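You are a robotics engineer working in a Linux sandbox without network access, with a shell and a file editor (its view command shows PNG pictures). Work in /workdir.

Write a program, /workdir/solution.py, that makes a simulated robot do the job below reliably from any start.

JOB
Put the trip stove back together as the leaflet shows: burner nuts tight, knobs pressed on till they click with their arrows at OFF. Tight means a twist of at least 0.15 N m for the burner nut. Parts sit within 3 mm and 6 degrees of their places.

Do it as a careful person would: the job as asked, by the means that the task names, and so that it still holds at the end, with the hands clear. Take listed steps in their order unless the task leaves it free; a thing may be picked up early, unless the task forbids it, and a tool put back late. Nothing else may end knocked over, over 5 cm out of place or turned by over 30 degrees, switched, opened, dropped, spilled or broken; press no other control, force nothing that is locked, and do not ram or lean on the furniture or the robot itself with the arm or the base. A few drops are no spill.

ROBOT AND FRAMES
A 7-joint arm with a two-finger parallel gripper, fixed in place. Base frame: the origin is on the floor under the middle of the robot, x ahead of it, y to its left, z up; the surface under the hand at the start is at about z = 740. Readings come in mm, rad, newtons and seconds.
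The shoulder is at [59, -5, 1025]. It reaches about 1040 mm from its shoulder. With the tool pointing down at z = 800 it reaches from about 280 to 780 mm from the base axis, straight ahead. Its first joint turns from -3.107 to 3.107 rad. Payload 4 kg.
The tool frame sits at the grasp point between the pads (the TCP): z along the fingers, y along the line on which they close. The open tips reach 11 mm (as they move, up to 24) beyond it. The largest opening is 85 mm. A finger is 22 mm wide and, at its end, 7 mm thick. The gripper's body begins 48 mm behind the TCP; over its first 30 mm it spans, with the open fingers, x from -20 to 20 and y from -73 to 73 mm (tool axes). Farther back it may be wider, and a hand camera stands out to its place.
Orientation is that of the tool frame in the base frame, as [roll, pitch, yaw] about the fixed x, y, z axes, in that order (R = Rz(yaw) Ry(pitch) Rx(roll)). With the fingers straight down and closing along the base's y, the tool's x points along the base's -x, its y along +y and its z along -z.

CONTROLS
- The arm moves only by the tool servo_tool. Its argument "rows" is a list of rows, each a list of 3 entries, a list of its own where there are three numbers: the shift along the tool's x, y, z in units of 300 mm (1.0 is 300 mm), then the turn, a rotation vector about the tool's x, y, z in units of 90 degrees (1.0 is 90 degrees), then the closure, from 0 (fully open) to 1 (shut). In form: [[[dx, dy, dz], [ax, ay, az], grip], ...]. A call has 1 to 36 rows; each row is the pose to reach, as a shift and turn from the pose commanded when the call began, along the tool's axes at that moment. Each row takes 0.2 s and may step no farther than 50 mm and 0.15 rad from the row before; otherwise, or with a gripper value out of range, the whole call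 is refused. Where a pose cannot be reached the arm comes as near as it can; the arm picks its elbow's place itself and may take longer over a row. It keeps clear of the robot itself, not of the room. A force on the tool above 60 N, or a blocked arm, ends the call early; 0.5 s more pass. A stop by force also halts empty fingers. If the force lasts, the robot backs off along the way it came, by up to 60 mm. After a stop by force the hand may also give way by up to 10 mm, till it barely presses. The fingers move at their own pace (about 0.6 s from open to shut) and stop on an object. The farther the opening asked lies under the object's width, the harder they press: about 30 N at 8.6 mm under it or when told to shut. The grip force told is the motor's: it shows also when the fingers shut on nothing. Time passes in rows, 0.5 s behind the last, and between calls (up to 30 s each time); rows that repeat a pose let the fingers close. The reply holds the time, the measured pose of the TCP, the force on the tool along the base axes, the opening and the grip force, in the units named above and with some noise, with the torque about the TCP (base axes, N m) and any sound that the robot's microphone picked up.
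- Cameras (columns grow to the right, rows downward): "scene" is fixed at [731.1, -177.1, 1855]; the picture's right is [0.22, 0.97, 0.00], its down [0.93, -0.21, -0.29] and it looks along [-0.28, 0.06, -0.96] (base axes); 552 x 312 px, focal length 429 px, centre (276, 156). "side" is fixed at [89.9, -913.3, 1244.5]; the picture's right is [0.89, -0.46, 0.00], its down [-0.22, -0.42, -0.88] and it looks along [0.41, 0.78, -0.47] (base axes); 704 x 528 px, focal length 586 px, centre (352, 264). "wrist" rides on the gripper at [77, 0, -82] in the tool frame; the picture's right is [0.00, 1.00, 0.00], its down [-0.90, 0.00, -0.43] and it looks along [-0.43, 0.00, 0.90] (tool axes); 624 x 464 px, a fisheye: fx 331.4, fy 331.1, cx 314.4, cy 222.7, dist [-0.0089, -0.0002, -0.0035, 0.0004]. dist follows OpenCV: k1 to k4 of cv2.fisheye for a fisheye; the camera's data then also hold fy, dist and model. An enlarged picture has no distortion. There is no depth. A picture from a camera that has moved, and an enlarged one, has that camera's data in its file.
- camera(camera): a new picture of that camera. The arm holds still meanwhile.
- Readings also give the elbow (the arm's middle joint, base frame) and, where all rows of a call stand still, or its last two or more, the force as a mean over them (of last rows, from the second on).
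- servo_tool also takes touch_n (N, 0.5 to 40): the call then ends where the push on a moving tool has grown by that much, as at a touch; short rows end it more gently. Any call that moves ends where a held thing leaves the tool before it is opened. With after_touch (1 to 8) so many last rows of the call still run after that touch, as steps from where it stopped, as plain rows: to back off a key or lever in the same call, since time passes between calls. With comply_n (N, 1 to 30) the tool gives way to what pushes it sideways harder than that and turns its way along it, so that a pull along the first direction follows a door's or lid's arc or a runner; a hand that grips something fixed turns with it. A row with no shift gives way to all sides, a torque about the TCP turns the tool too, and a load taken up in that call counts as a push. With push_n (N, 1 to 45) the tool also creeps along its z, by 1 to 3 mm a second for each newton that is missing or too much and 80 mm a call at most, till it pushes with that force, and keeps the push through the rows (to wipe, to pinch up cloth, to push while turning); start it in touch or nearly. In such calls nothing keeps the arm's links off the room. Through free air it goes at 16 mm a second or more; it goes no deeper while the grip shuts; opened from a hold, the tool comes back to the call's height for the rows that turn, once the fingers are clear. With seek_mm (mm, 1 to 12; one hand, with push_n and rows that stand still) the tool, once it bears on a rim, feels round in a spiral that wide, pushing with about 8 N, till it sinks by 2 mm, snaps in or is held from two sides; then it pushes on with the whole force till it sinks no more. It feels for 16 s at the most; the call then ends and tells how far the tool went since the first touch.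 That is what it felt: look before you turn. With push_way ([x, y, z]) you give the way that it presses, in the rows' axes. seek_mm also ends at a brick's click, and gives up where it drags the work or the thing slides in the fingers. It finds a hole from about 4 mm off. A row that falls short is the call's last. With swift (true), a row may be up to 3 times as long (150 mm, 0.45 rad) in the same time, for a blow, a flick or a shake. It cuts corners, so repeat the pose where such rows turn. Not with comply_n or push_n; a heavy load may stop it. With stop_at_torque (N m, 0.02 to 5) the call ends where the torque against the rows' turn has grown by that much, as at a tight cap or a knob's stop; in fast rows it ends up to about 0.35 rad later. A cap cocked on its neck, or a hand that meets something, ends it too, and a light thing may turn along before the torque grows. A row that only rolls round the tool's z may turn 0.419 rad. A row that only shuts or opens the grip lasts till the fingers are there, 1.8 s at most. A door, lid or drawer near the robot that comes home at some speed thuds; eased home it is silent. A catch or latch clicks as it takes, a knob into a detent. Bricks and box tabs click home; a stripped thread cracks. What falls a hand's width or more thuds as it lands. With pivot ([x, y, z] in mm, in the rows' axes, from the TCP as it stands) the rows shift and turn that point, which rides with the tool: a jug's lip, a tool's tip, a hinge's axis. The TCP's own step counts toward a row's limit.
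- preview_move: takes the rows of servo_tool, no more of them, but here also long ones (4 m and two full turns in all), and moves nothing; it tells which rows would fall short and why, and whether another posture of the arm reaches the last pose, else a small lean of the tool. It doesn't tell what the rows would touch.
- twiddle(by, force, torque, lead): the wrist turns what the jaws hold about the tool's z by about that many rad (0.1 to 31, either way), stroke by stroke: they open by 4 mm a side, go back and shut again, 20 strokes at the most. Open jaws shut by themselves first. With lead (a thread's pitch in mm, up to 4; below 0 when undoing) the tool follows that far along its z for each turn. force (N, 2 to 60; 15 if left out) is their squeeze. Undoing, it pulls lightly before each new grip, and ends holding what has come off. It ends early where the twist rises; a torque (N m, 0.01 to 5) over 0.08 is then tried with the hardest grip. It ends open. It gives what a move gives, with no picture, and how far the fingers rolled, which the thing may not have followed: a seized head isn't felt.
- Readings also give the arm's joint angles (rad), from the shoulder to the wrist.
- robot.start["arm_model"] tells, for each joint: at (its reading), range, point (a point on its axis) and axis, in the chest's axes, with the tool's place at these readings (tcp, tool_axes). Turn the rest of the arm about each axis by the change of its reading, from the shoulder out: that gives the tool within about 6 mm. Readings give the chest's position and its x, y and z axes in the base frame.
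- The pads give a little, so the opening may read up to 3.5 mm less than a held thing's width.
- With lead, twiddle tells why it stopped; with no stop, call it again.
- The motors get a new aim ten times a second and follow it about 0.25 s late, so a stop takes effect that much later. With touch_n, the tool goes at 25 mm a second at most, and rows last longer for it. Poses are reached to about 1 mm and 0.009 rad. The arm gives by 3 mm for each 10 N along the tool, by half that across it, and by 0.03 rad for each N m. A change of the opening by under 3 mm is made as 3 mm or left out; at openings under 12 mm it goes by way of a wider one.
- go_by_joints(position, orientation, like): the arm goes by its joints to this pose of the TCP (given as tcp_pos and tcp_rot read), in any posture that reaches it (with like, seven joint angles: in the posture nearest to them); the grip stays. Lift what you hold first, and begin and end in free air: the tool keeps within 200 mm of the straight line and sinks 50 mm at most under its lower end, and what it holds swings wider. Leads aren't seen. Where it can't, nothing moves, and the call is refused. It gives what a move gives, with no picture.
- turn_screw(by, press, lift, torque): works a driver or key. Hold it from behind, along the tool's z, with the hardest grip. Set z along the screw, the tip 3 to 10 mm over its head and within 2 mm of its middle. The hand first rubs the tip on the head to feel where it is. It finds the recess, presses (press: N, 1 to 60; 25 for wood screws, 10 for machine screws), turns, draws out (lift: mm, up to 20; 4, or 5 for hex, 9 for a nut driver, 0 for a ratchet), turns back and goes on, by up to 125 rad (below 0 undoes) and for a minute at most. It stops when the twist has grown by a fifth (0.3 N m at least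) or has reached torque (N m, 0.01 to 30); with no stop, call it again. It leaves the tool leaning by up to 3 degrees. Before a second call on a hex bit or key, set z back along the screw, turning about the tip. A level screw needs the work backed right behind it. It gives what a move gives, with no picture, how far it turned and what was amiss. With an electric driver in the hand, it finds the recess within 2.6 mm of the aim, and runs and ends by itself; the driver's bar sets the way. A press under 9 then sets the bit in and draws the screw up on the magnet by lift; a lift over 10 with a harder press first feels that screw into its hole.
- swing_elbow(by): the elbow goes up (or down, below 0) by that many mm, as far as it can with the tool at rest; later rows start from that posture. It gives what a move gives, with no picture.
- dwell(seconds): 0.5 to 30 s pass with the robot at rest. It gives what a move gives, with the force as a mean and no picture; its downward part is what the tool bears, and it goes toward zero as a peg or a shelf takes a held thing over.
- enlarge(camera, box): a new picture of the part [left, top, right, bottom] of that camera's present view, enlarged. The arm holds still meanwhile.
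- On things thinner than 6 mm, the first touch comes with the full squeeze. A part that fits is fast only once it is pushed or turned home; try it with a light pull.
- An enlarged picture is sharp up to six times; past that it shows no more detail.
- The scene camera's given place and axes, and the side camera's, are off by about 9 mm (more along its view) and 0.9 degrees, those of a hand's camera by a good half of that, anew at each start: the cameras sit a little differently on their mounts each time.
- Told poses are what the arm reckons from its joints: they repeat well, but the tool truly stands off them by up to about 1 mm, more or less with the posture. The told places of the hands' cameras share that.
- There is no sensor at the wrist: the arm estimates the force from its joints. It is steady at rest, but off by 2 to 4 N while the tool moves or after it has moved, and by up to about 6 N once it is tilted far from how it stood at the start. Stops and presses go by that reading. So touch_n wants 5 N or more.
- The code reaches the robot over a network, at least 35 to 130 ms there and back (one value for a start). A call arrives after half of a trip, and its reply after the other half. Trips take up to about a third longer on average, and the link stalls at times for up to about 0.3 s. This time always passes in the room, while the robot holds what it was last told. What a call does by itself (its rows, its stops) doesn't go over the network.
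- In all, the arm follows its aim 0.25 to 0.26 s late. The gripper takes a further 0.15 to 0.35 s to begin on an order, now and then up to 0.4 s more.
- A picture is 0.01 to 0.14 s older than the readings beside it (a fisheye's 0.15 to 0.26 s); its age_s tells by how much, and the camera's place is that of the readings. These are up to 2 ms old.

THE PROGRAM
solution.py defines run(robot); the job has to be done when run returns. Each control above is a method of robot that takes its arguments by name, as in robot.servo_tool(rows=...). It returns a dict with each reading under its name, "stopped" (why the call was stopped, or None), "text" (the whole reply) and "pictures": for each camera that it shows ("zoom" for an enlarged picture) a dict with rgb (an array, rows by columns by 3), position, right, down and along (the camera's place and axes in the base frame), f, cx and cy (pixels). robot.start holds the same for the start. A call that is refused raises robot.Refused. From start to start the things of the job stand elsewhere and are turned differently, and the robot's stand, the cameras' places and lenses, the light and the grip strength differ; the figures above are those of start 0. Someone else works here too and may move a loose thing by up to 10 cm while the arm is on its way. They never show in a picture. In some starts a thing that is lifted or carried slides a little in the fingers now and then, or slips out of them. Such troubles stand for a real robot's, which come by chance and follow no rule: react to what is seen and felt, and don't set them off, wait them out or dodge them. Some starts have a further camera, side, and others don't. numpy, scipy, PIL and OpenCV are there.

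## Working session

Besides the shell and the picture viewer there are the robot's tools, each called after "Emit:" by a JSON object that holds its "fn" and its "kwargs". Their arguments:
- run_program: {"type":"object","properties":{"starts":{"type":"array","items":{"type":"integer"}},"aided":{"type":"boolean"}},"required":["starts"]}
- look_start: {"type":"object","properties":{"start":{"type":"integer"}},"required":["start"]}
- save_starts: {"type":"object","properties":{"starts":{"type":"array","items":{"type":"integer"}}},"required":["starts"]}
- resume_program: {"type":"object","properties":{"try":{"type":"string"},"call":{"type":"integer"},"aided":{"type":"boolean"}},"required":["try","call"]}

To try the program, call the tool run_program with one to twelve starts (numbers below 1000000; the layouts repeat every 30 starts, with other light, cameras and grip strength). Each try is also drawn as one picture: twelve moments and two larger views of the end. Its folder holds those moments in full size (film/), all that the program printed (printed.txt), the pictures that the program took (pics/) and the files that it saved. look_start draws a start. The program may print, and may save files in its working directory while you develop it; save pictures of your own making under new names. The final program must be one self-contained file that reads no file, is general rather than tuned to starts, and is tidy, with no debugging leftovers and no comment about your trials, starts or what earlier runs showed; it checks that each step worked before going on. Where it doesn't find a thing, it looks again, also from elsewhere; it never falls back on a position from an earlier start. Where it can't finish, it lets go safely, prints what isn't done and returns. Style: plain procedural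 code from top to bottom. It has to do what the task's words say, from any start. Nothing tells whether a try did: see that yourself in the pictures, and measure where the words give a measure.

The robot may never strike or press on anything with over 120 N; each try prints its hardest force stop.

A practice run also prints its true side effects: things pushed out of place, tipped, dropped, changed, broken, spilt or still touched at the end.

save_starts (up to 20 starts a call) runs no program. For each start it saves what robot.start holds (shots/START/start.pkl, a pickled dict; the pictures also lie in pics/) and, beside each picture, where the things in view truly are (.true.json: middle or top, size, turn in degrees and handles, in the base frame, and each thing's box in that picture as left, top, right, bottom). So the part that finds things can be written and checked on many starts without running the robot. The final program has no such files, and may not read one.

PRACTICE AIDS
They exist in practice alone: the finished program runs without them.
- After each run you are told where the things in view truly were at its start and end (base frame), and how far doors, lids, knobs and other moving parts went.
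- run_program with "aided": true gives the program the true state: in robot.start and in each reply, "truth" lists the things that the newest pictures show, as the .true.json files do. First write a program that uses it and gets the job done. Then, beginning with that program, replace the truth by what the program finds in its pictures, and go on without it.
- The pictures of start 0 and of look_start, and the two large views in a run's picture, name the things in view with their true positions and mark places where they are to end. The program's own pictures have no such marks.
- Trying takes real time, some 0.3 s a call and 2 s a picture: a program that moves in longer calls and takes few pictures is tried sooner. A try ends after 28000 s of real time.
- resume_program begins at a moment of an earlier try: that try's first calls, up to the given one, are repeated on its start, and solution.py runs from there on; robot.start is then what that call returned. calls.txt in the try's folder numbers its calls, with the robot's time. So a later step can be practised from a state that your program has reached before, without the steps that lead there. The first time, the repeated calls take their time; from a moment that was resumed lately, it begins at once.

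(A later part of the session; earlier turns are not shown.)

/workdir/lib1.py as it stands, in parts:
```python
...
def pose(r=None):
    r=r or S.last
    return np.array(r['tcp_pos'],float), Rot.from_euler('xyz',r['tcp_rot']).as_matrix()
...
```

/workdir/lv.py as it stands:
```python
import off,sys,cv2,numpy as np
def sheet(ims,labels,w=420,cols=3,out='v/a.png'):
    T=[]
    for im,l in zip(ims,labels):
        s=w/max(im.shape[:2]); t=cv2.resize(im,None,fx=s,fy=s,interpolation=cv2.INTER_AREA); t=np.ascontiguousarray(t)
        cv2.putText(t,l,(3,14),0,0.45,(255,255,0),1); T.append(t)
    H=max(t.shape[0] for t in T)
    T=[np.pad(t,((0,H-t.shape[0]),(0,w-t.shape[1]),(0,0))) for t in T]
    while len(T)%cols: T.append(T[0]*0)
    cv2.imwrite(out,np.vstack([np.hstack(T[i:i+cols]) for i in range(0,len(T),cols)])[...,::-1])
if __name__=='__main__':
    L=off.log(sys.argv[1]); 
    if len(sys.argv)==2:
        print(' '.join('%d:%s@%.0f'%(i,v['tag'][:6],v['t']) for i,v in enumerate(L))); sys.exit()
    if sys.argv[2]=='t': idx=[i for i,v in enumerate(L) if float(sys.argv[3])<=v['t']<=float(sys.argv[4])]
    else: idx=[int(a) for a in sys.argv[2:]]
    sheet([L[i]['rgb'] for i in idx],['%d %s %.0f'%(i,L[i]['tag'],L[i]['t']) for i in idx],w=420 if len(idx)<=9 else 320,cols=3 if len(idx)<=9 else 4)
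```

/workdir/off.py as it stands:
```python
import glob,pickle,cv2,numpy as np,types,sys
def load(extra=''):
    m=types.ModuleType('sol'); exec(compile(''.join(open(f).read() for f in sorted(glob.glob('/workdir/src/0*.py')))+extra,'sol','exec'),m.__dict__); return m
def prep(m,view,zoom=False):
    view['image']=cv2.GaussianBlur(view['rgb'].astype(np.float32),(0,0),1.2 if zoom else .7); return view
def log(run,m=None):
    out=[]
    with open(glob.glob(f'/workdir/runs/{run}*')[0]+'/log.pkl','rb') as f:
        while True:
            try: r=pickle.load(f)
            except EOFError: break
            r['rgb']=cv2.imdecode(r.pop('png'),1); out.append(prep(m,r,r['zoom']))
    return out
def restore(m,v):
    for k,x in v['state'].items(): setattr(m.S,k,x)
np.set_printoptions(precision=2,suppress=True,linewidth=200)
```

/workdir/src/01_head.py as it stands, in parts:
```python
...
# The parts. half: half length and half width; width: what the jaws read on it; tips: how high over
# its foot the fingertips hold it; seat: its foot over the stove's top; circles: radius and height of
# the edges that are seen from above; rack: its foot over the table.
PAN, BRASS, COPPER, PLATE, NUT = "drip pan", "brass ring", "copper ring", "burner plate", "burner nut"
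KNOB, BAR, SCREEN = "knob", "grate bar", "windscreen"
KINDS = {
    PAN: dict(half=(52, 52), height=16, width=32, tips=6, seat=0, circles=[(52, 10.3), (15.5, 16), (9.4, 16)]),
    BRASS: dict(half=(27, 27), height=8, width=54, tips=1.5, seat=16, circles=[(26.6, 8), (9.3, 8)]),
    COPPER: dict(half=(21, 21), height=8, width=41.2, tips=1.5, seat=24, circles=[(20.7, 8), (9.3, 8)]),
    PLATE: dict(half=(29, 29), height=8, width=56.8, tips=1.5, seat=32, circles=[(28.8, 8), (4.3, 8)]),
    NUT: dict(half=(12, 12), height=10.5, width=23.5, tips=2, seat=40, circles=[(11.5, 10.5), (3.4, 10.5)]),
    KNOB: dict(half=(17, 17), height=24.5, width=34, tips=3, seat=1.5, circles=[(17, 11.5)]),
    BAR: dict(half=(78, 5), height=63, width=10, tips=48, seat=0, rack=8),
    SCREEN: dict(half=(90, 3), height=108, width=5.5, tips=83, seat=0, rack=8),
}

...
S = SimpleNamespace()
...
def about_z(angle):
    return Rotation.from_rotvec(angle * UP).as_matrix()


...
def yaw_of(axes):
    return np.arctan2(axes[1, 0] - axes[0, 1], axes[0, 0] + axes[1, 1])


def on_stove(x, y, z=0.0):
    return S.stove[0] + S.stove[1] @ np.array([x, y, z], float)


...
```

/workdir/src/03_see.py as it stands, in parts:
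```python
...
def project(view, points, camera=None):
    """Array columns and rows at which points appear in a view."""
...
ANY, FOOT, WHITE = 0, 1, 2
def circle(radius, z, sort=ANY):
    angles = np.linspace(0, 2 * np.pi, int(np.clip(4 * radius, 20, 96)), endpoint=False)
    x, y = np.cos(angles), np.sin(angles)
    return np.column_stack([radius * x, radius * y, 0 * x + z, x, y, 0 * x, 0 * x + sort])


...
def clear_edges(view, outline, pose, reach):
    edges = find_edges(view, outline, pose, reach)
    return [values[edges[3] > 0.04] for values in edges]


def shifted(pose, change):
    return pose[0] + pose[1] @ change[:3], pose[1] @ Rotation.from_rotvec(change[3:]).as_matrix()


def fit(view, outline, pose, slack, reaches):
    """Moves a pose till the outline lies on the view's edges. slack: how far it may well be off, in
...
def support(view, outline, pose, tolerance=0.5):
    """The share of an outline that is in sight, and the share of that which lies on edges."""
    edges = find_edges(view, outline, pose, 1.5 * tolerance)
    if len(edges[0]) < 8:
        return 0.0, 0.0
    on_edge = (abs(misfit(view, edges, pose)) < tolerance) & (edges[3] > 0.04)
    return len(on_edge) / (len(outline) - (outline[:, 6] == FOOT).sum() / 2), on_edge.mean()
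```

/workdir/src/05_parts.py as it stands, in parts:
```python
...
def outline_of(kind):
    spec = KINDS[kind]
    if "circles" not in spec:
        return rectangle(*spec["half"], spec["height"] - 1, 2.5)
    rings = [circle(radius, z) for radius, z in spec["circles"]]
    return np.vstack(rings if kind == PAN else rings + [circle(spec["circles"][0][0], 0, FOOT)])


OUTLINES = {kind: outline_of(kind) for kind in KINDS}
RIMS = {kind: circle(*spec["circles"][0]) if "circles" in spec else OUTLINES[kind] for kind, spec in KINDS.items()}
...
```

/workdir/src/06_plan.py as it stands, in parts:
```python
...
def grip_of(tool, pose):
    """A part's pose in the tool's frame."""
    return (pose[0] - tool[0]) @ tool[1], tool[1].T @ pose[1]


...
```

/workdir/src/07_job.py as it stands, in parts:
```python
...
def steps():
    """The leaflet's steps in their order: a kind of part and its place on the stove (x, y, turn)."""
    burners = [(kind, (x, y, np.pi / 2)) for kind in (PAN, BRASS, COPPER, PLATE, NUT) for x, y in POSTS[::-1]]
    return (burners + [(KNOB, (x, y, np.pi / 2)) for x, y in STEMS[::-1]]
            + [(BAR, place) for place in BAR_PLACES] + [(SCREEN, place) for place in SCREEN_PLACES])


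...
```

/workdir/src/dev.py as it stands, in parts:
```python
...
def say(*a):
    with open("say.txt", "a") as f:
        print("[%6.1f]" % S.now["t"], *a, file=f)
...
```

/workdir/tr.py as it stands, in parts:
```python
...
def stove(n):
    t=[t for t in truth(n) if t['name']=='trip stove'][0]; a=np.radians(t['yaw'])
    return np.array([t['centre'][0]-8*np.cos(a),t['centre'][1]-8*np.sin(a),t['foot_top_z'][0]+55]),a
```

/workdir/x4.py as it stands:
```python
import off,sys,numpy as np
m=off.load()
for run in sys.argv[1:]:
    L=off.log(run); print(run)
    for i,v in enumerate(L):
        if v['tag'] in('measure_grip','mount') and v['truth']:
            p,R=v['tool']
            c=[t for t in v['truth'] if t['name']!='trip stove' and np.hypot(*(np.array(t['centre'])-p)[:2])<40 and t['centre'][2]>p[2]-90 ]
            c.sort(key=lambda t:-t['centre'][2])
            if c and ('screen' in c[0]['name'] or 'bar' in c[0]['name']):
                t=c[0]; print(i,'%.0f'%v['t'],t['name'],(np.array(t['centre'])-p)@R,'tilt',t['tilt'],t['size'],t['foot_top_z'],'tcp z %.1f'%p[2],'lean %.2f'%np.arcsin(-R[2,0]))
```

View /workdir/v/a.png

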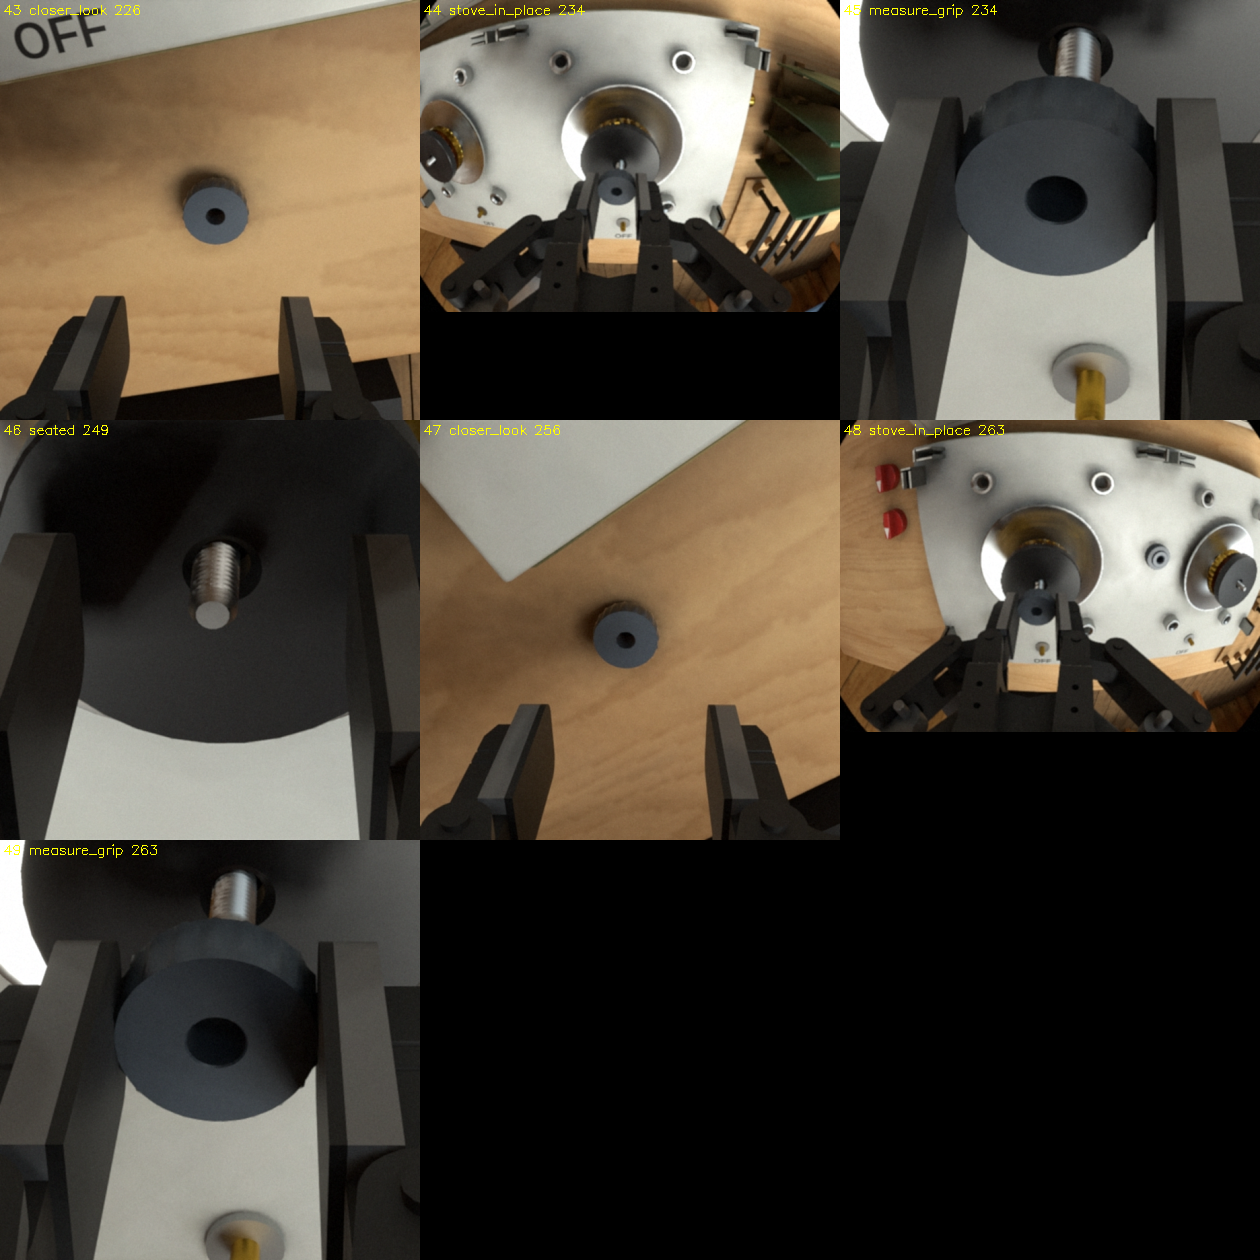

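```bash
cd /workdir && for n in 5 13 23; do echo == $n; grep "in hand\|seated" runs/012_start$n/say.txt | grep -v windscreen | cut -c10- | tr -s ' ' | sed 's/\[ /[/g' | cut -d']' -f1,2 | paste - - | cut -c1-170; done
```

```text
== 5
in hand drip pan [-0.64 0.27 -0.49] [0. 0.05 -0. 	seated drip pan [-1.96 0.13 -3.34] [0.58 1.43 0. 
in hand drip pan [-0.93 0.87 -1.27] [0. 1.8 0. 	seated drip pan [-1.14 0.62 -3.49] [0.79 0.16 0. 
in hand brass ring [-1.03 0.26 -1.2 ] [0. 0.12 0. 	seated brass ring [-0.05 0.46 -1.25] [-0.15 0.09 0. 
in hand brass ring [-1.44 0.5 -1.18] [0. 0.04 0. 	seated brass ring [0.27 0.38 -1.26] [-0.26 -0.17 0. 
in hand copper ring [-0.58 0.53 -1.31] [0. 0.05 -0. 	seated copper ring [-1. 0.83 -2.04] [0.01 1.22 0. 
in hand copper ring [-0.77 0.7 -1.35] [-0. -0.09 0. 	seated copper ring [-0.33 0.44 -1.18] [1.43 2.11 -0. 
in hand burner plate [-0.3 0.69 -1.71] [0. 0.9 -0. 	seated burner plate [0.49 0.87 -1.19] [-1.14 -0.62 -0. 
in hand burner plate [0.63 0.26 -0.38] [0. -0.87 0. 	seated burner plate [0.52 -0.06 -1.67] [-0.75 -0.53 -0. 
in hand burner nut [-5.58 0.73 -5.66] [-0. 5.1 -0. 	seated burner nut [1.42 -15.91 -25.22] [0.19 -0.31 0. 
in hand burner nut [-2.31 0.45 -3. ] [0. 1.77 0. 	seated burner nut [-1.36 0.36 -2.6 ] [0.03 3.06 0. 
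in hand knob [-0.42 0.41 -2.26] [-0. 1.11 15.19	seated knob [-0.67 0.58 -0.73] [-0.08 0.95 0.18
in hand knob [-4.89 0.76 -2.03] [-0. 0.35 -16.5 	seated knob [-0.28 0.56 -1.14] [-0.05 1.08 0.09
in hand grate bar [1.09 0.58 -3.82] [-0. -0.82 0. 	seated grate bar [-0.83 0.31 -2.98] [0. 1.39 -0.04
in hand grate bar [0.49 0.65 -1.55] [-0. -0.17 -0. 	seated grate bar [-0.17 -0.07 -1.45] [-0. 0.31 -0.2 
in hand grate bar [2.64 0.84 -4.57] [-0. -1.75 0. 	seated grate bar [-1.18 0.16 -2.82] [0. 1.51 0.07
in hand grate bar [0.62 1. -3.83] [0. -0.63 -0. 	seated grate bar [-1.31 0.31 -2.27] [-0. 0.98 -0.02
== 13
in hand drip pan [-0.85 -0.54 -0.56] [0. -0.16 0. 	seated drip pan [-1.82 1.1 -3.67] [-0.61 1.51 0. 
in hand drip pan [-0.32 -0.15 -1.07] [-0. 0.1 -0. 	seated drip pan [-1.89 -0.09 -3.18] [0. 2.09 0. 
in hand brass ring [-1.01 -0.22 -1.34] [0. 0.16 -0. 	seated brass ring [-0.29 -0.04 -1.15] [-0.07 -0.01 0. 
in hand brass ring [-0.22 -0.13 -1.33] [-0. 0.09 0. 	seated brass ring [-0.31 0. -0.92] [-0.12 -0.19 0. 
in hand copper ring [-1.14 -0.1 -1.66] [-0. 0.11 0. 	seated copper ring [-0.62 -0.36 -1.76] [0.17 0.99 -0. 
in hand copper ring [-0.58 -0.52 -1.67] [-0. -0.15 0. 	seated copper ring [-0.55 -0.38 -1.63] [-0.39 1.96 -0. 
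in hand burner plate [-0.89 -0.54 -0.98] [-0. -0.49 -0. 	seated burner plate [-0.7 0.1 -1.12] [-0.74 -0.69 -0. 
in hand burner plate [-0.22 -0.71 -1.12] [-0. -0.81 0. 	seated burner plate [-0.4 0.07 -1.73] [-0.94 0.39 -0. 
in hand burner nut [-0.97 -0.18 -1.33] [0. 0.28 -0. 	seated burner nut [-1.51 0.35 -2.23] [0.22 2.26 -0. 
in hand burner nut [-2.5 -0.34 -3.03] [0. 2.26 0. 	seated burner nut [-0.09 -0.1 -0.09] [0.07 0.71 0. 
in hand knob [1.06 -0.3 -0.58] [0. -2.4 0.05	seated knob [-0.7 -0.08 -1.05] [-0.02 1.08 0.44
in hand knob [-0.6 -0.22 -1.01] [-0. -2.24 0.01	seated knob [-0.12 -0.02 -1.15] [0.01 1.03 -0.02
in hand grate bar [-1.26 -0.47 -0.96] [0. 1.05 0. 	seated grate bar [0.59 0.12 -0.93] [-0. 0.16 0.01
in hand grate bar [1.15 -0.18 -3.09] [0. -1.24 -0. 	seated grate bar [0.3 -0.19 -0.7 ] [-0. 0.1 0.26
in hand grate bar [2.55 0.01 -8.04] [0. -2.03 -0. 	seated grate bar [0.42 -0.03 -1.08] [0. 0.36 0.01
in hand grate bar [1.13 -0.44 -3.53] [-0. -1.24 0. 	seated grate bar [-0.29 -0.08 -0.93] [-0. 0.3 0.03
== 23
in hand drip pan [-1.85 0.34 -2.18] [0. 0.7 -0. 	seated drip pan [-0.91 0.6 -3.43] [-0.67 1.79 0. 
in hand drip pan [0.01 0.25 0.07] [-0. 0.28 -0. 	seated drip pan [-0.4 1. -1.45] [1.26 -0.4 0. 
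in hand brass ring [-0.5 0.25 -0.86] [-0. -0.01 0. 	seated brass ring [0.25 0.2 -1.05] [-0.2 -0.09 -0. 
in hand brass ring [-0.52 0.42 -1.1 ] [-0. 0.6 0. 	seated brass ring [-0.09 0.46 -1.24] [-0.83 1.75 0. 
in hand copper ring [-1.12 0.29 -1.06] [-0. -0.25 -0. 	seated copper ring [-0.25 0.26 -2.01] [0.1 0.32 0. 
in hand copper ring [-1.35 0.25 -1.64] [-0. -0.3 -0. 	seated copper ring [-0.96 -0.04 -2.46] [-0.82 1.39 0. 
in hand burner plate [-0.14 0.08 -0.2 ] [0. -1.27 -0. 	seated burner plate [-0.68 0.15 -1.26] [-1.25 -0.13 -0. 
in hand burner plate [-0.29 0. -0.24] [0. -1.02 -0. 	seated burner plate [-1.54 0.69 -3.61] [-0.31 8.5 0. 
in hand burner nut [-0.77 0.43 -1.06] [0. 0.38 -0. 	seated burner nut [-2.26 -0.22 -3. ] [-0.13 3.13 -0. 
in hand burner nut [-0.67 0.19 -1.02] [-0. 0.35 -0. 	seated burner nut [-1.97 -0.06 -2.71] [0.15 2.64 -0. 
in hand knob [0.31 -0.05 1.17] [-0. 1.81 0.14	seated knob [-0.46 0.09 -0.73] [0.01 1.17 -0.01
in hand knob [-0.39 0.22 -1.21] [-0. -2.17 -0.4 	seated knob [-0.76 0.2 -0.72] [0.03 1.21 -0.13
in hand grate bar [0. 0.12 -3.84] [-0. -0.92 -0. 	seated grate bar [-0.34 0.15 -1.39] [0. 0.91 -0.01
in hand grate bar [0.49 0.29 -2.47] [-0. -0.06 -0. 	seated grate bar [-0.9 0.46 -1.4 ] [-0. 0.8 0.11
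in hand grate bar [0.4 -0.01 -2.36] [0. -0.28 -0. 	seated grate bar [-0.36 0.46 -1.22] [0. 0.41 0.01
in hand grate bar [-1.24 0.22 -2.53] [-0. -0.11 0. 	seated grate bar [0.19 0.34 -1.51] [0. 0.76 -0.03
```

```bash
cd /workdir && cat > ov.py <<'E'
import off,cv2,numpy as np
def draw(m,v,outline,pose,im=None,col=(0,255,0)):
    im=v['rgb'].copy() if im is None else im
    for p in m.project(v,pose[0]+outline[:,:3]@pose[1].T): cv2.circle(im,tuple(int(round(a*16)) for a in p),20,col,-1,cv2.LINE_AA,4)
    return im
E
python3 lv.py 012_start5 t 415 470; python3 -c "
import off; L=off.log('012_start5'); print(L[45]['rgb'].shape,L[45]['f'],L[43]['rgb'].shape,L[43]['f'])"; sed -n '/ 42[0-9]\.[0-9]\]/,/ 490/p' runs/012_start5/say.txt | head -22 | cut -c1-150
```

```text
(624, 624, 3) 1752.4 (624, 624, 3) 794.5
[ 420.9] grasp knob short -0.1  lean -0.00 open 50
[ 422.6] shut 33.6 22.3 [-0.4, 0.6, 1.2]
[ 426.6] stove ok True
[ 426.6] in hand knob [-0.42  0.41 -2.26] [-0.    1.11 15.19] [0.55 0.65 0.37 0.65]
[ 432.2] insert knob (0, 0) gap -0.4 [ 0.12 -0.08] [0.0, 0.6, 1.6] 33.6 stopped in row 5: the force on the tool changed by as much a
[ 440.4] rib 9.9 [ 0.17 -0.21  0.07] [0.4, -0.4, 0.8]
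[ 442.2] press 12 [ 0.37 -0.31 -0.23] [-2.1, 1.2, 12.0] []
[ 444.0] press 24 [ 0.37  0.19 -1.33] [-3.8, 4.3, 23.7] [': snap']
[ 445.8] press 34 [ 0.57  0.19 -2.43] [-6.0, 5.9, 34.5] []
[ 449.0] seated knob [-0.67  0.58 -0.73] [-0.08  0.95  0.18] 0.91
[ 457.5] grasp knob short -0.8  lean -0.00 open 50
[ 459.2] shut 32.8 22.8 [0.1, 0.2, 2.2]
[ 462.2] stove ok True
[ 462.2] in hand knob [-4.89  0.76 -2.03] [ -0.     0.35 -16.5 ] [0.38 0.31 0.82 0.3 ]
[ 468.0] insert knob (0, 0) gap -0.3 [-0.1  -0.33] [-0.6, 0.3, 2.4] 32.8 stopped in row 5: the force on the tool changed by as much a
[ 476.1] rib 9.9 [-0.42 -0.3   0.37] [0.1, 0.5, 2.1]
[ 477.9] press 12 [-0.32 -0.2   0.07] [-1.7, 0.4, 11.9] []
[ 479.7] press 24 [-0.32  0.2  -1.23] [-4.9, 2.7, 22.7] [': snap']
[ 481.5] press 34 [-0.02  0.2  -2.83] [-6.2, 2.8, 34.2] []
[ 485.1] seated knob [-0.28  0.56 -1.14] [-0.05  1.08  0.09] 0.87
[ 494.0] grasp grate bar short -0.5  lean -0.00 open 26
[ 495.4] shut 9.9 22.6 [0.1, -1.7, 1.5]
```

View /workdir/v/a.png

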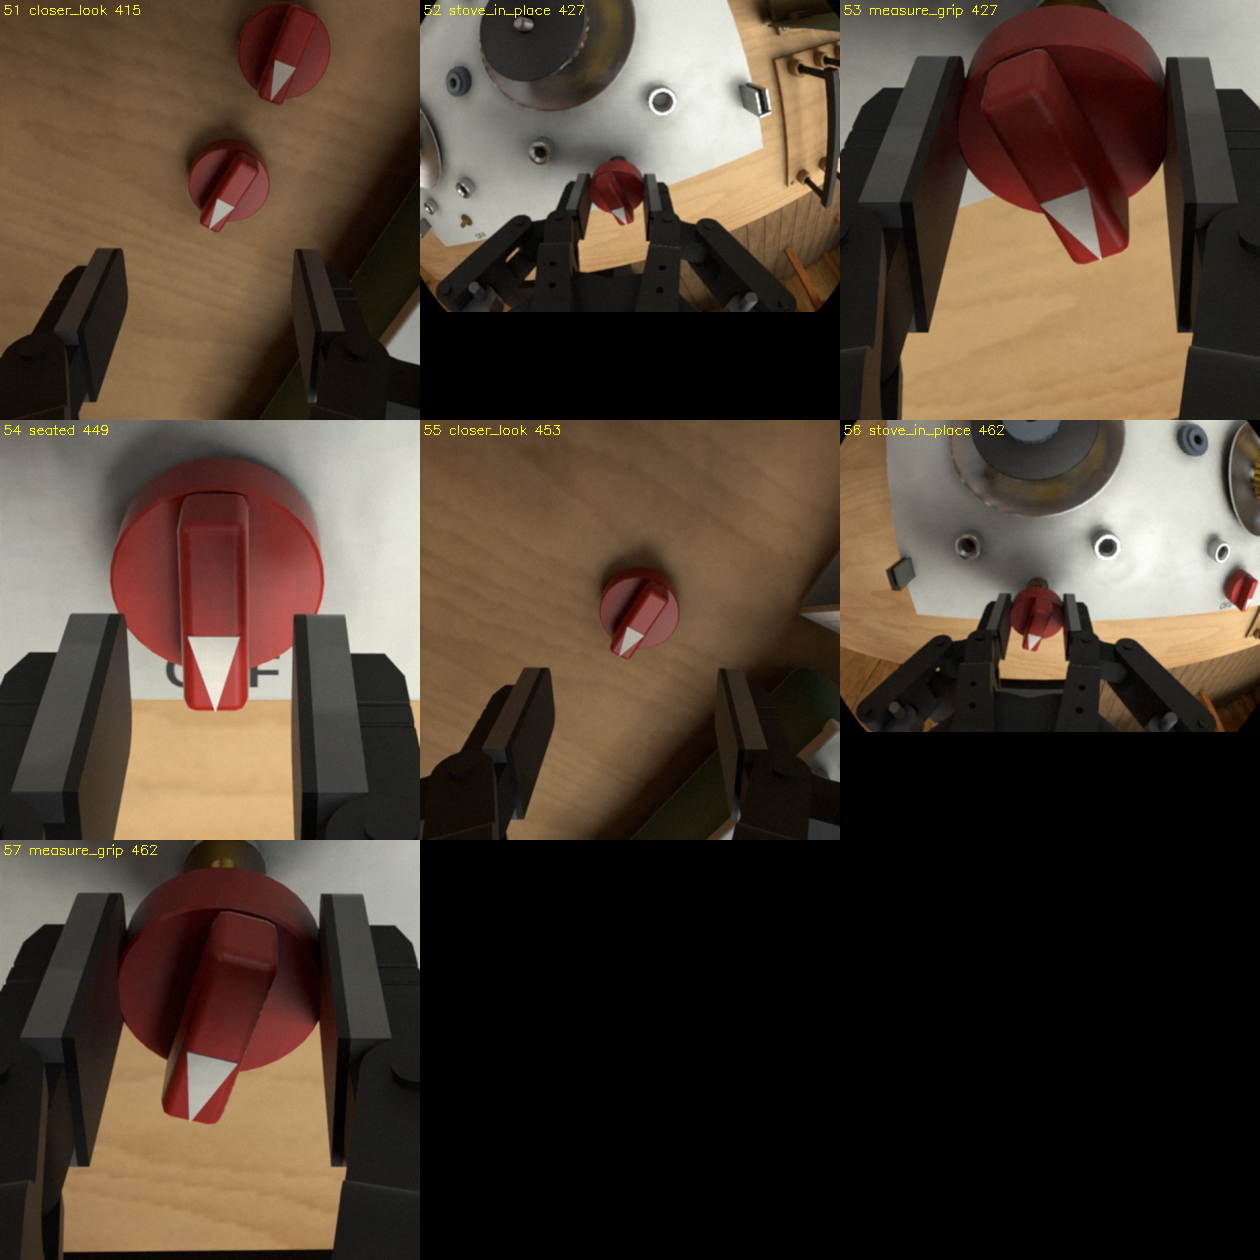

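```bash
cd /workdir && cat > x6.py <<'E'
import off,sys,numpy as np,ov,lv
m=off.load(); S=m.S
L=off.log('012_start0'); steps=m.steps(); k=0; ims=[];lab=[]
for i,v in enumerate(L):
    if v['tag']=='seated':
        off.restore(m,v); kind,(x,y,t)=steps[k]; k+=1
        if k%2 or k>14: continue
        pose=(m.on_stove(x,y,m.KINDS[kind]['seat']),S.stove[1]@m.about_z(t))
        ims.append(ov.draw(m,v,m.KNOB_OUTLINE if kind==m.KNOB else m.OUTLINES[kind],pose)); lab.append(kind)
lv.sheet(ims[:6],lab,w=500,cols=3)
E
python3 x6.py
```

```text
(no output)
```

View /workdir/v/a.png

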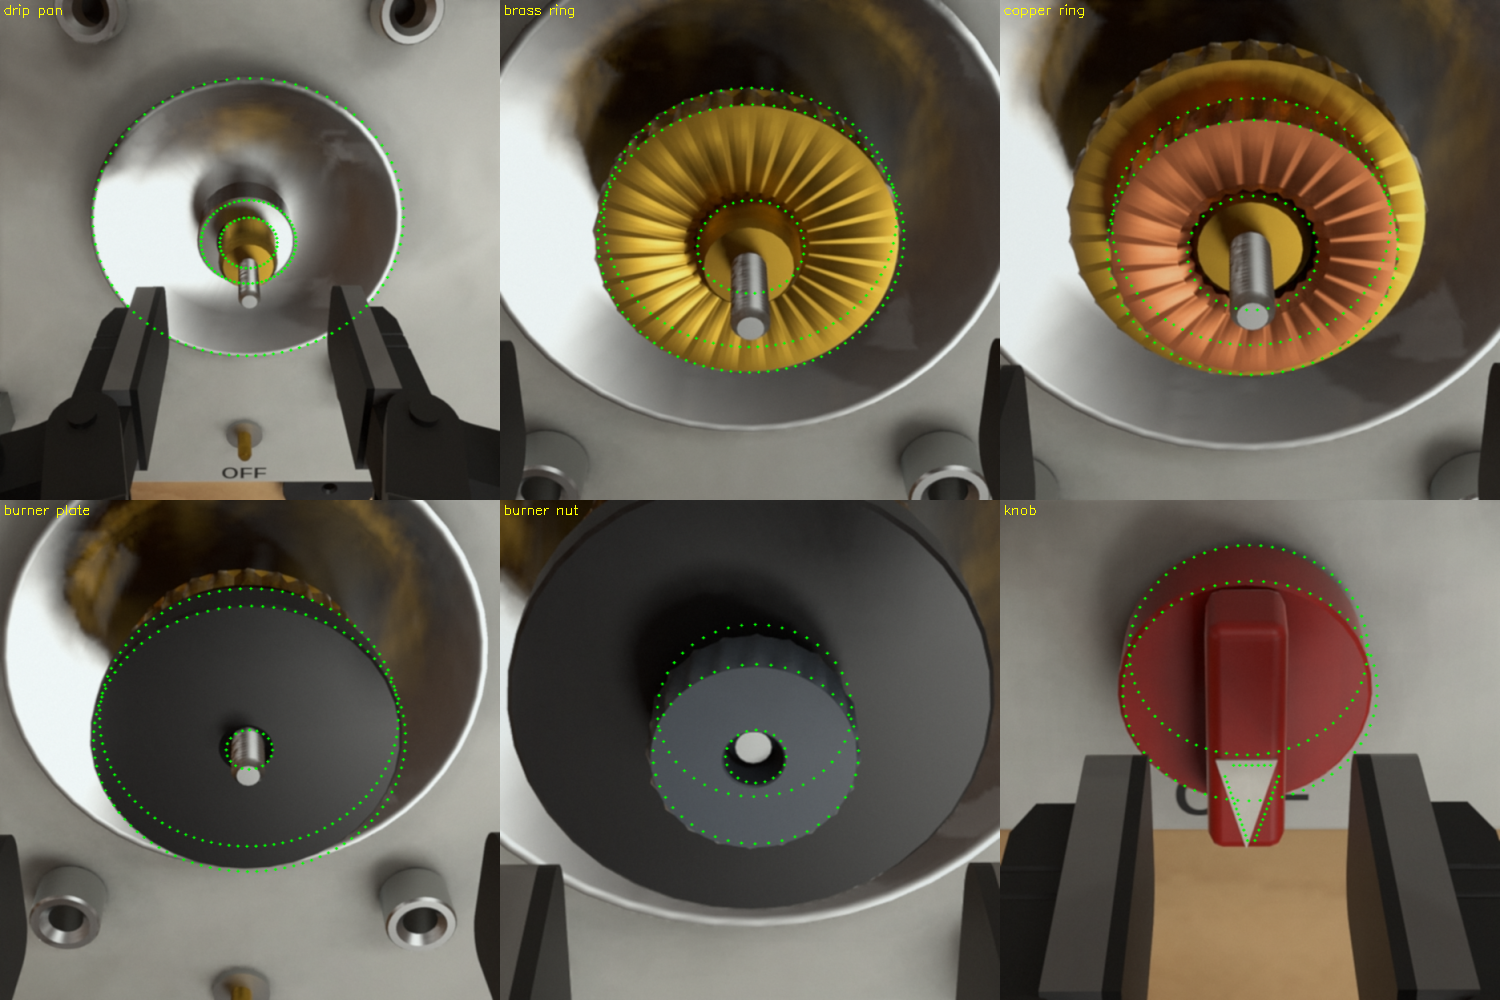

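```bash
cd /workdir && cat > x7.py <<'E'
import off,sys,numpy as np,pickle
m=off.load(); S=m.S
steps=m.steps(); cases=[]
for run in ('012_start0','012_start5','012_start13','012_start23'):
    L=off.log(run)
    for i,v in enumerate(L):
        off.restore(m,v)
        if v['tag'] not in('seated','measure_grip','closer_look'): continue
        kind,(x,y,t)=steps[len(S.mounted)]
        if 'circles' not in m.KINDS[kind]: continue
        if v['tag']=='seated': pose=(m.on_stove(x,y,m.KINDS[kind]['seat']),S.stove[1]@m.about_z(t))
        else: pose=(v['at']-m.KINDS[kind]['height']*m.UP,S.stove[1])
        cases.append((kind,v,pose,run))
pickle.dump(cases,open('cases.pkl','wb'))
E
python3 x7.py; cat > x8.py <<'E'
import off,sys,numpy as np,pickle
m=off.load(); S=m.S
cases=pickle.load(open('cases.pkl','rb'))
H={}
for kind,v,pose,run in cases:
    off.restore(m,v)
    pose=m.fit(v,m.RIMS[kind],pose,(2,2,0,0,0,0),(3,1.5))
    if m.support(v,m.RIMS[kind],pose,1)[1]<.5: continue
    cs=[(r,z,0) for r,z in m.KINDS[kind]['circles']]+([] if kind==m.PAN else [(m.KINDS[kind]['circles'][0][0],0,1)])
    for r,z,s in cs:
        o=m.circle(r,z,s); e=m.clear_edges(v,o,pose,1.8)
        if len(e[0])<5: continue
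        n=e[0]*[1,1,0]/r; p0=m.project(v,pose[0]+e[0]@pose[1].T); p1=m.project(v,pose[0]+(e[0]+n)@pose[1].T)
        d=((e[1]-p0)*e[2]).sum(1)/((p1-p0)*e[2]).sum(1)
        H.setdefault((kind,r,z,v['tag'][:4]),[]).append(np.histogram(d,np.arange(-2.125,2.2,.25))[0]/len(d))
print(' '*34,' '.join('%4.1f'%a for a in np.arange(-2,2.1,.25)))
for k in sorted(H): print('%-34s'%(' '.join(map(str,k))),' '.join('%4.0f'%a for a in 100*np.mean(H[k],0)))
E
python3 x8.py
```

```text
                                   -2.0 -1.8 -1.5 -1.2 -1.0 -0.8 -0.5 -0.2  0.0  0.2  0.5  0.8  1.0  1.2  1.5  1.8  2.0
brass ring 9.3 8 clos                 0    0    0    0    7   16   17   11   17   15    6    3    2    4    2    0    0
brass ring 9.3 8 meas                 1    5    7    5    6    6    7    4    6    7    9    9    7    2    6    9    0
brass ring 9.3 8 seat                 0    1    3    4    3    6    8    8    6    5    4    7    4    7   23    9    4
brass ring 26.6 0 clos                0    1    1    3    6   17   39   20    1    3    3    3    1    0    0    0    0
brass ring 26.6 0 meas                0    1    3    2    4    1   23   48   12    2    1    1    0    0    1    0    0
brass ring 26.6 0 seat                3    3    4    4    3    1   13   52   15    3    0    0    0    0    0    0    0
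brass ring 26.6 8 clos                0    0    0    0    0    0    8   38   33    8    2    2    2    2    3    2    1
brass ring 26.6 8 meas                0    0    0    0    0    1   24   45   17    3    2    2    1    1    2    1    0
brass ring 26.6 8 seat                0    0    0    0    0    0    3   71   15    7    2    1    1    0    0    0    0
burner nut 3.4 10.5 clos              0    0    0    0    0    0    0   16   83    1    0    0    0    0    0    0    0
burner nut 3.4 10.5 meas              0    0    0    0    0    0    0   21   42   37    0    0    0    0    0    0    0
burner nut 3.4 10.5 seat             13    8    8    6    6   12    7   12   13   13    0    0    0    0    0    0    0
burner nut 11.5 0 clos                1    2    6    7    9   10   11   10   13   14   10    2    2    1    1    2    0
burner nut 11.5 0 meas                2   19   17   15   12    7    4    3    1    3    0    5    2    2    1    2    0
burner nut 11.5 0 seat                0    0    0    8   28   27   11   10    8    4    0    1    1    1    0    0    0
burner nut 11.5 10.5 clos             0    0    0    0    0    0    0   12   73    8    4    1    0    1    0    0    0
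burner nut 11.5 10.5 meas             0    0    0    0    0    0    0   17   78    2    0    1    1    0    1    0    0
burner nut 11.5 10.5 seat             0    0    0    0    0    0    0    2   89    7    2    0    0    0    0    0    0
burner plate 4.3 8 clos               0    3    6    5    0    0    1    1    0    4   39   38    5    0    0    0    0
burner plate 4.3 8 meas               3    7    6    2    2    3    4    7    9   11   12   14   14    3    0    0    0
burner plate 4.3 8 seat               0    6    8    7   13    9    9   16    6    6    9    4    5    1    1    0    0
burner plate 28.8 0 clos              5    6    5    3    4    5   14   38    9    2    0    0    2    2    2    1    3
burner plate 28.8 0 meas              0    1    1    1   12   31   31   12    3    1    1    1    1    1    2    0    0
burner plate 28.8 0 seat              0    0    2    3    2    4   10   13   13   23   11    6    5    3    3    3    1
burner plate 28.8 8 clos              0    0    0    0    2   13   15   34   31    5    0    0    0    0    0    0    0
burner plate 28.8 8 meas              0    0    0    1    9    7   12   34   26    3    1    1    1    1    1    2    0
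burner plate 28.8 8 seat              0    0    0    0    7   13   19   39   12    2    2    1    1    1    1    1    1
copper ring 9.3 8 clos                0    0    0    0    8   16   16   12   13   10   12    2    2    4    4    1    0
copper ring 9.3 8 meas                1    4   11    6    7    3    7    4    6    7   10   11    7    3    5    7    0
copper ring 9.3 8 seat                3   10   17   11   10    5    3    3    3    5    4    8    5    7    3    2    0
copper ring 20.7 0 clos               1    3    4    3    9   16   21   37    0    1    1    1    2    0    0    0    0
copper ring 20.7 0 meas               0    0    0    0    0    1   21   41   13    8    6    2    3    2    2    0    1
copper ring 20.7 0 seat               1    3    4    3    5    3    7   19   32   14    5    2    0    0    1    0    0
copper ring 20.7 8 clos               0    0    0    0    0    1    6   61   12   10    1    1    1    1    1    2    2
copper ring 20.7 8 meas               0    0    0    0    0    0   28   54    9    1    1    2    1    1    1    1    0
copper ring 20.7 8 seat               0    0    0    0    0    1   11   18   30   17    6    4    4    4    2    2    2
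drip pan 9.4 16 clos                  1    4    5    6   10    9    7    8    5    7    5    8   14   10    0    0    0
drip pan 9.4 16 meas                  1    4    9    8    6    6    8    6    6    5    5    6    8    8    7    4    2
drip pan 9.4 16 seat                  1    2    3    3    3    4    7   10    8   10   11   12    8    5    5    4    3
drip pan 15.5 16 clos                 0    0    1    9   10    9    6    5    6    8    7   11    7    7    5    3    5
drip pan 15.5 16 meas                 1    7   11    7    5    4    6    8    7    5    4    7    6    8    6    2    3
drip pan 15.5 16 seat                 0    1    1    5    3   11    6    7    9   11   10    9   10    8    4    3    1
drip pan 52 10.3 clos                 8    5    3    3    4    9   14   27   17    3    1    0    0    0    0    0    0
drip pan 52 10.3 meas                 3    3    1    2    5   11   18   24   17    6    8    3    0    0    0    0    0
drip pan 52 10.3 seat                 7    8    3    2    3    8   21   27   15    4    1    0    0    0    0    0    0
knob 17 0 clos                        1    0    0    0    1    0    7   54   19    9    6    0    1    1    1    0    0
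knob 17 0 meas                        0    0    0    0    0    1    7   16   26   14   18   13    3    1    0    0    0
knob 17 0 seat                        0    0    0    0    0    0    0    8   63   16    6    6    1    0    0    0    0
knob 17 11.5 clos                     0    0    1    1    7    9    8   27   36    5    1    1    0    1    0    1    1
knob 17 11.5 meas                     0    1    3    1    7   11   16   17   16    8    6    4    2    2    2    1    2
knob 17 11.5 seat                     0    0    0    0    1    8   15   18   31   18    2    2    1    0    1    1    0
```

```bash
cd /workdir
python3 - <<'E'
p='src/01_head.py'; s=open(p).read()
a=s.index('KINDS = {'); b=s.index('}\n',s.index('SCREEN: dict'))
s=s[:a]+'''KINDS = {
    PAN: dict(half=(52, 52), height=16, width=32, tips=6, seat=0, entry=49, circles=[(51.7, 10.3)]),
    BRASS: dict(half=(27, 27), height=8, width=53.5, tips=1.2, seat=16, entry=33, circles=[(26.4, 8), (26.3, 0)]),
    COPPER: dict(half=(21, 21), height=8, width=41.2, tips=1.2, seat=24, entry=25, circles=[(20.45, 8), (20.45, 0)]),
    PLATE: dict(half=(29, 29), height=8, width=57.4, tips=1.2, seat=32, entry=17, circles=[(28.6, 8), (28.3, 0), (4.9, 8)]),
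    NUT: dict(half=(12, 12), height=10.5, width=23.5, tips=1.5, seat=40, entry=9, circles=[(11.5, 10.5), (11.2, 1.5), (3.4, 10.5)]),
    KNOB: dict(half=(17, 17), height=24.5, width=33.6, tips=1.5, seat=1.5, entry=12, circles=[(16.9, 11.5), (16.9, 0)]),
    BAR: dict(half=(78, 5), height=63, width=10, tips=42.5, seat=0, entry=12, rack=8),
    SCREEN: dict(half=(90, 3), height=108, width=4, tips=64, seat=0, entry=24, rack=8),
'''+s[b:]
s=s.replace('''# its foot the fingertips hold it; seat: its foot over the stove's top; circles: radius and height of
# the edges that are seen from above; rack: its foot over the table.''','''# its foot the fingertips hold it; seat: its foot over the stove's top; entry: how far over that it
# meets its post, stem or socket; circles: radius and height of its rim, foot and hole; rack: its
# foot over the table.''')
open(p,'w').write(s)

p='src/05_parts.py'; s=open(p).read()
s=s.replace('''    rings = [circle(radius, z) for radius, z in spec["circles"]]
    return np.vstack(rings if kind == PAN else rings + [circle(spec["circles"][0][0], 0, FOOT)])
''','''    return np.vstack([circle(radius, z, FOOT if z < 2 else ANY) for radius, z in spec["circles"]])
''')
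open(p,'w').write(s)
E
cat > x9.py <<'E'
import off,sys,numpy as np,pickle
from scipy.spatial.transform import Rotation as R
m=off.load(); S=m.S
cases=pickle.load(open('cases.pkl','rb'))
for want in m.KINDS:
  for kind,v,pose,run in cases:
    if kind!=want or v['tag']!='measure_grip': continue
    off.restore(m,v)
    pose=(pose[0],m.about_z(m.yaw_of(v['tool'][1]@m.FLIP)))
    o=m.OUTLINES[kind]
    h0=max((m.fit(v,o,m.shifted(pose,np.array([x,0,0,0,0,0.])),(3,1,0,0,0,0),(2.5,1.2,.6)) for x in (0,-3,3)),key=lambda p:m.support(v,o,p,.3)[1])
    h1=max((m.fit(v,o,m.shifted(h0,np.array([.7*-z,0,z,0,0,0.])*[-1,1,1,1,1,1]),(4,1,4,0,.05,0),(1.5,.8,.5)) for z in (0,-3,-6)),key=lambda p:m.support(v,o,p,.3)[1])
    print('%-12s'%kind,run[4:],m.grip_of(pose,h0)[0][:2],'%.2f'%m.support(v,o,h0,.3)[1],'|',m.grip_of(pose,h1)[0],'%.1f'%np.degrees(R.from_matrix(m.grip_of(pose,h1)[1]).as_rotvec()[1]),'%.2f'%m.support(v,o,h1,.3)[1])
E
python3 x9.py | paste - -
```

```text
drip pan     start0 [-1.15  1.29] 0.63 | [-1.39  1.09 -1.13] 1.3 0.83	drip pan     start0 [-1.3   1.35] 0.58 | [-1.47  1.14 -0.93] -0.1 0.77
drip pan     start5 [-0.91  1.15] 0.55 | [-1.12  1.24 -1.17] 0.7 0.79	drip pan     start5 [-0.58  1.32] 0.79 | [-0.49  1.37 -0.8 ] -0.5 0.86
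drip pan     start13 [-0.65 -0.1 ] 0.62 | [-1.28  0.4  -1.15] 0.3 0.84	drip pan     start13 [-0.32  0.43] 0.60 | [-0.35  0.35 -0.7 ] -0.2 0.78
drip pan     start23 [-0.46  1.09] 0.63 | [-0.58  1.   -0.68] 0.2 0.79	drip pan     start23 [-1.06  1.1 ] 0.61 | [-0.95  0.93 -0.8 ] -1.7 0.80
brass ring   start0 [0.27 0.67] 0.85 | [0.3  0.68 0.06] -0.1 0.85	brass ring   start0 [0.07 0.6 ] 0.92 | [-0.01  0.59 -0.11] -0.0 0.92
brass ring   start5 [-0.14  0.18] 0.98 | [-0.24  0.18 -0.19] -0.2 0.98	brass ring   start5 [-0.57  0.43] 0.97 | [-0.69  0.42 -0.19] -0.1 0.97
brass ring   start13 [ 0.06 -0.36] 0.97 | [-0.27 -0.27 -0.52] -0.1 0.96	brass ring   start13 [ 0.84 -0.18] 0.95 | [ 0.6  -0.17 -0.39] -0.1 0.97
brass ring   start23 [0.28 0.3 ] 0.95 | [0.36 0.29 0.06] -0.4 0.93	brass ring   start23 [-0.06  0.49] 0.93 | [-0.03  0.5   0.08] -0.1 0.94
copper ring  start0 [0.04 0.06] 0.93 | [ 0.01  0.06 -0.01] 0.2 0.93	copper ring  start0 [0.51 0.52] 0.89 | [ 0.44  0.52 -0.1 ] -0.1 0.91
copper ring  start5 [0.35 0.42] 0.93 | [0.35 0.42 0.  ] 0.0 0.93	copper ring  start5 [0.18 0.56] 0.94 | [ 0.06  0.58 -0.18] -0.0 0.92
copper ring  start13 [ 0.22 -0.17] 0.97 | [-0.23 -0.14 -0.55] 0.3 0.96	copper ring  start13 [ 0.67 -0.63] 0.98 | [ 0.42 -0.59 -0.39] -0.3 0.95
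copper ring  start23 [-0.24  0.32] 0.91 | [-0.22  0.32  0.  ] -0.2 0.91	copper ring  start23 [-0.02  0.39] 0.95 | [-0.36  0.31 -0.48] -0.3 0.95
burner plate start0 [0.63 0.45] 0.73 | [0.65 0.43 0.  ] -0.5 0.73	burner plate start0 [-0.03  0.19] 0.79 | [0.21 0.19 0.27] 0.0 0.81
burner plate start5 [1.08 0.59] 0.88 | [ 0.92  0.65 -0.26] 0.1 0.86	burner plate start5 [1.18 0.28] 0.83 | [1.66 0.24 0.73] -0.9 0.85
burner plate start13 [ 0.59 -0.61] 0.74 | [ 0.78 -0.58  0.23] -0.8 0.79	burner plate start13 [ 1.23 -0.75] 0.73 | [ 1.17 -0.75 -0.02] -1.1 0.89
burner plate start23 [0.33 0.22] 0.86 | [1.23 0.27 1.21] -1.7 0.83	burner plate start23 [0.27 0.1 ] 0.82 | [1.02 0.19 1.12] -1.4 0.81
burner nut   start0 [-0.07  0.1 ] 0.74 | [-1.35  0.09 -0.9 ] 1.0 0.77	burner nut   start0 [-0.13  0.32] 0.87 | [-1.11  0.3  -1.  ] 0.7 0.90
burner nut   start5 [0.19 0.48] 0.90 | [-1.11  0.56 -1.38] 0.9 0.91	burner nut   start5 [0.34 0.26] 0.88 | [-0.74  0.38 -1.38] 0.1 0.91
burner nut   start13 [ 0.61 -0.24] 0.77 | [-2.12 -0.12 -2.17] 1.2 0.82	burner nut   start13 [ 0.45 -0.51] 0.89 | [-0.69 -0.39 -1.28] 0.5 0.95
burner nut   start23 [0.19 0.5 ] 0.80 | [-0.99  0.37 -1.27] 0.5 0.87	burner nut   start23 [0.27 0.28] 0.84 | [-0.92  0.19 -1.25] 0.5 0.90
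knob         start0 [0.62 0.57] 0.74 | [0.79 0.61 0.  ] -2.2 0.84	knob         start0 [0.79 0.66] 0.48 | [ 0.8   0.76 -0.45] -1.9 0.80
knob         start5 [1.   0.19] 0.53 | [ 0.88  0.24 -0.67] -2.5 0.76	knob         start5 [-3.71  0.66] 0.45 | [-3.67  0.63 -0.48] -2.7 0.78
knob         start13 [ 1.24 -0.2 ] 0.43 | [ 1.32 -0.24 -0.23] -2.2 0.78	knob         start13 [-0.12 -0.21] 0.68 | [ 0.02 -0.2  -0.18] -2.4 0.82
knob         start23 [ 0.1  -0.03] 0.70 | [-0.16 -0.08  0.3 ] 1.9 0.72	knob         start23 [0.48 0.4 ] 0.89 | [ 0.33  0.34 -0.31] -2.3 0.86
```

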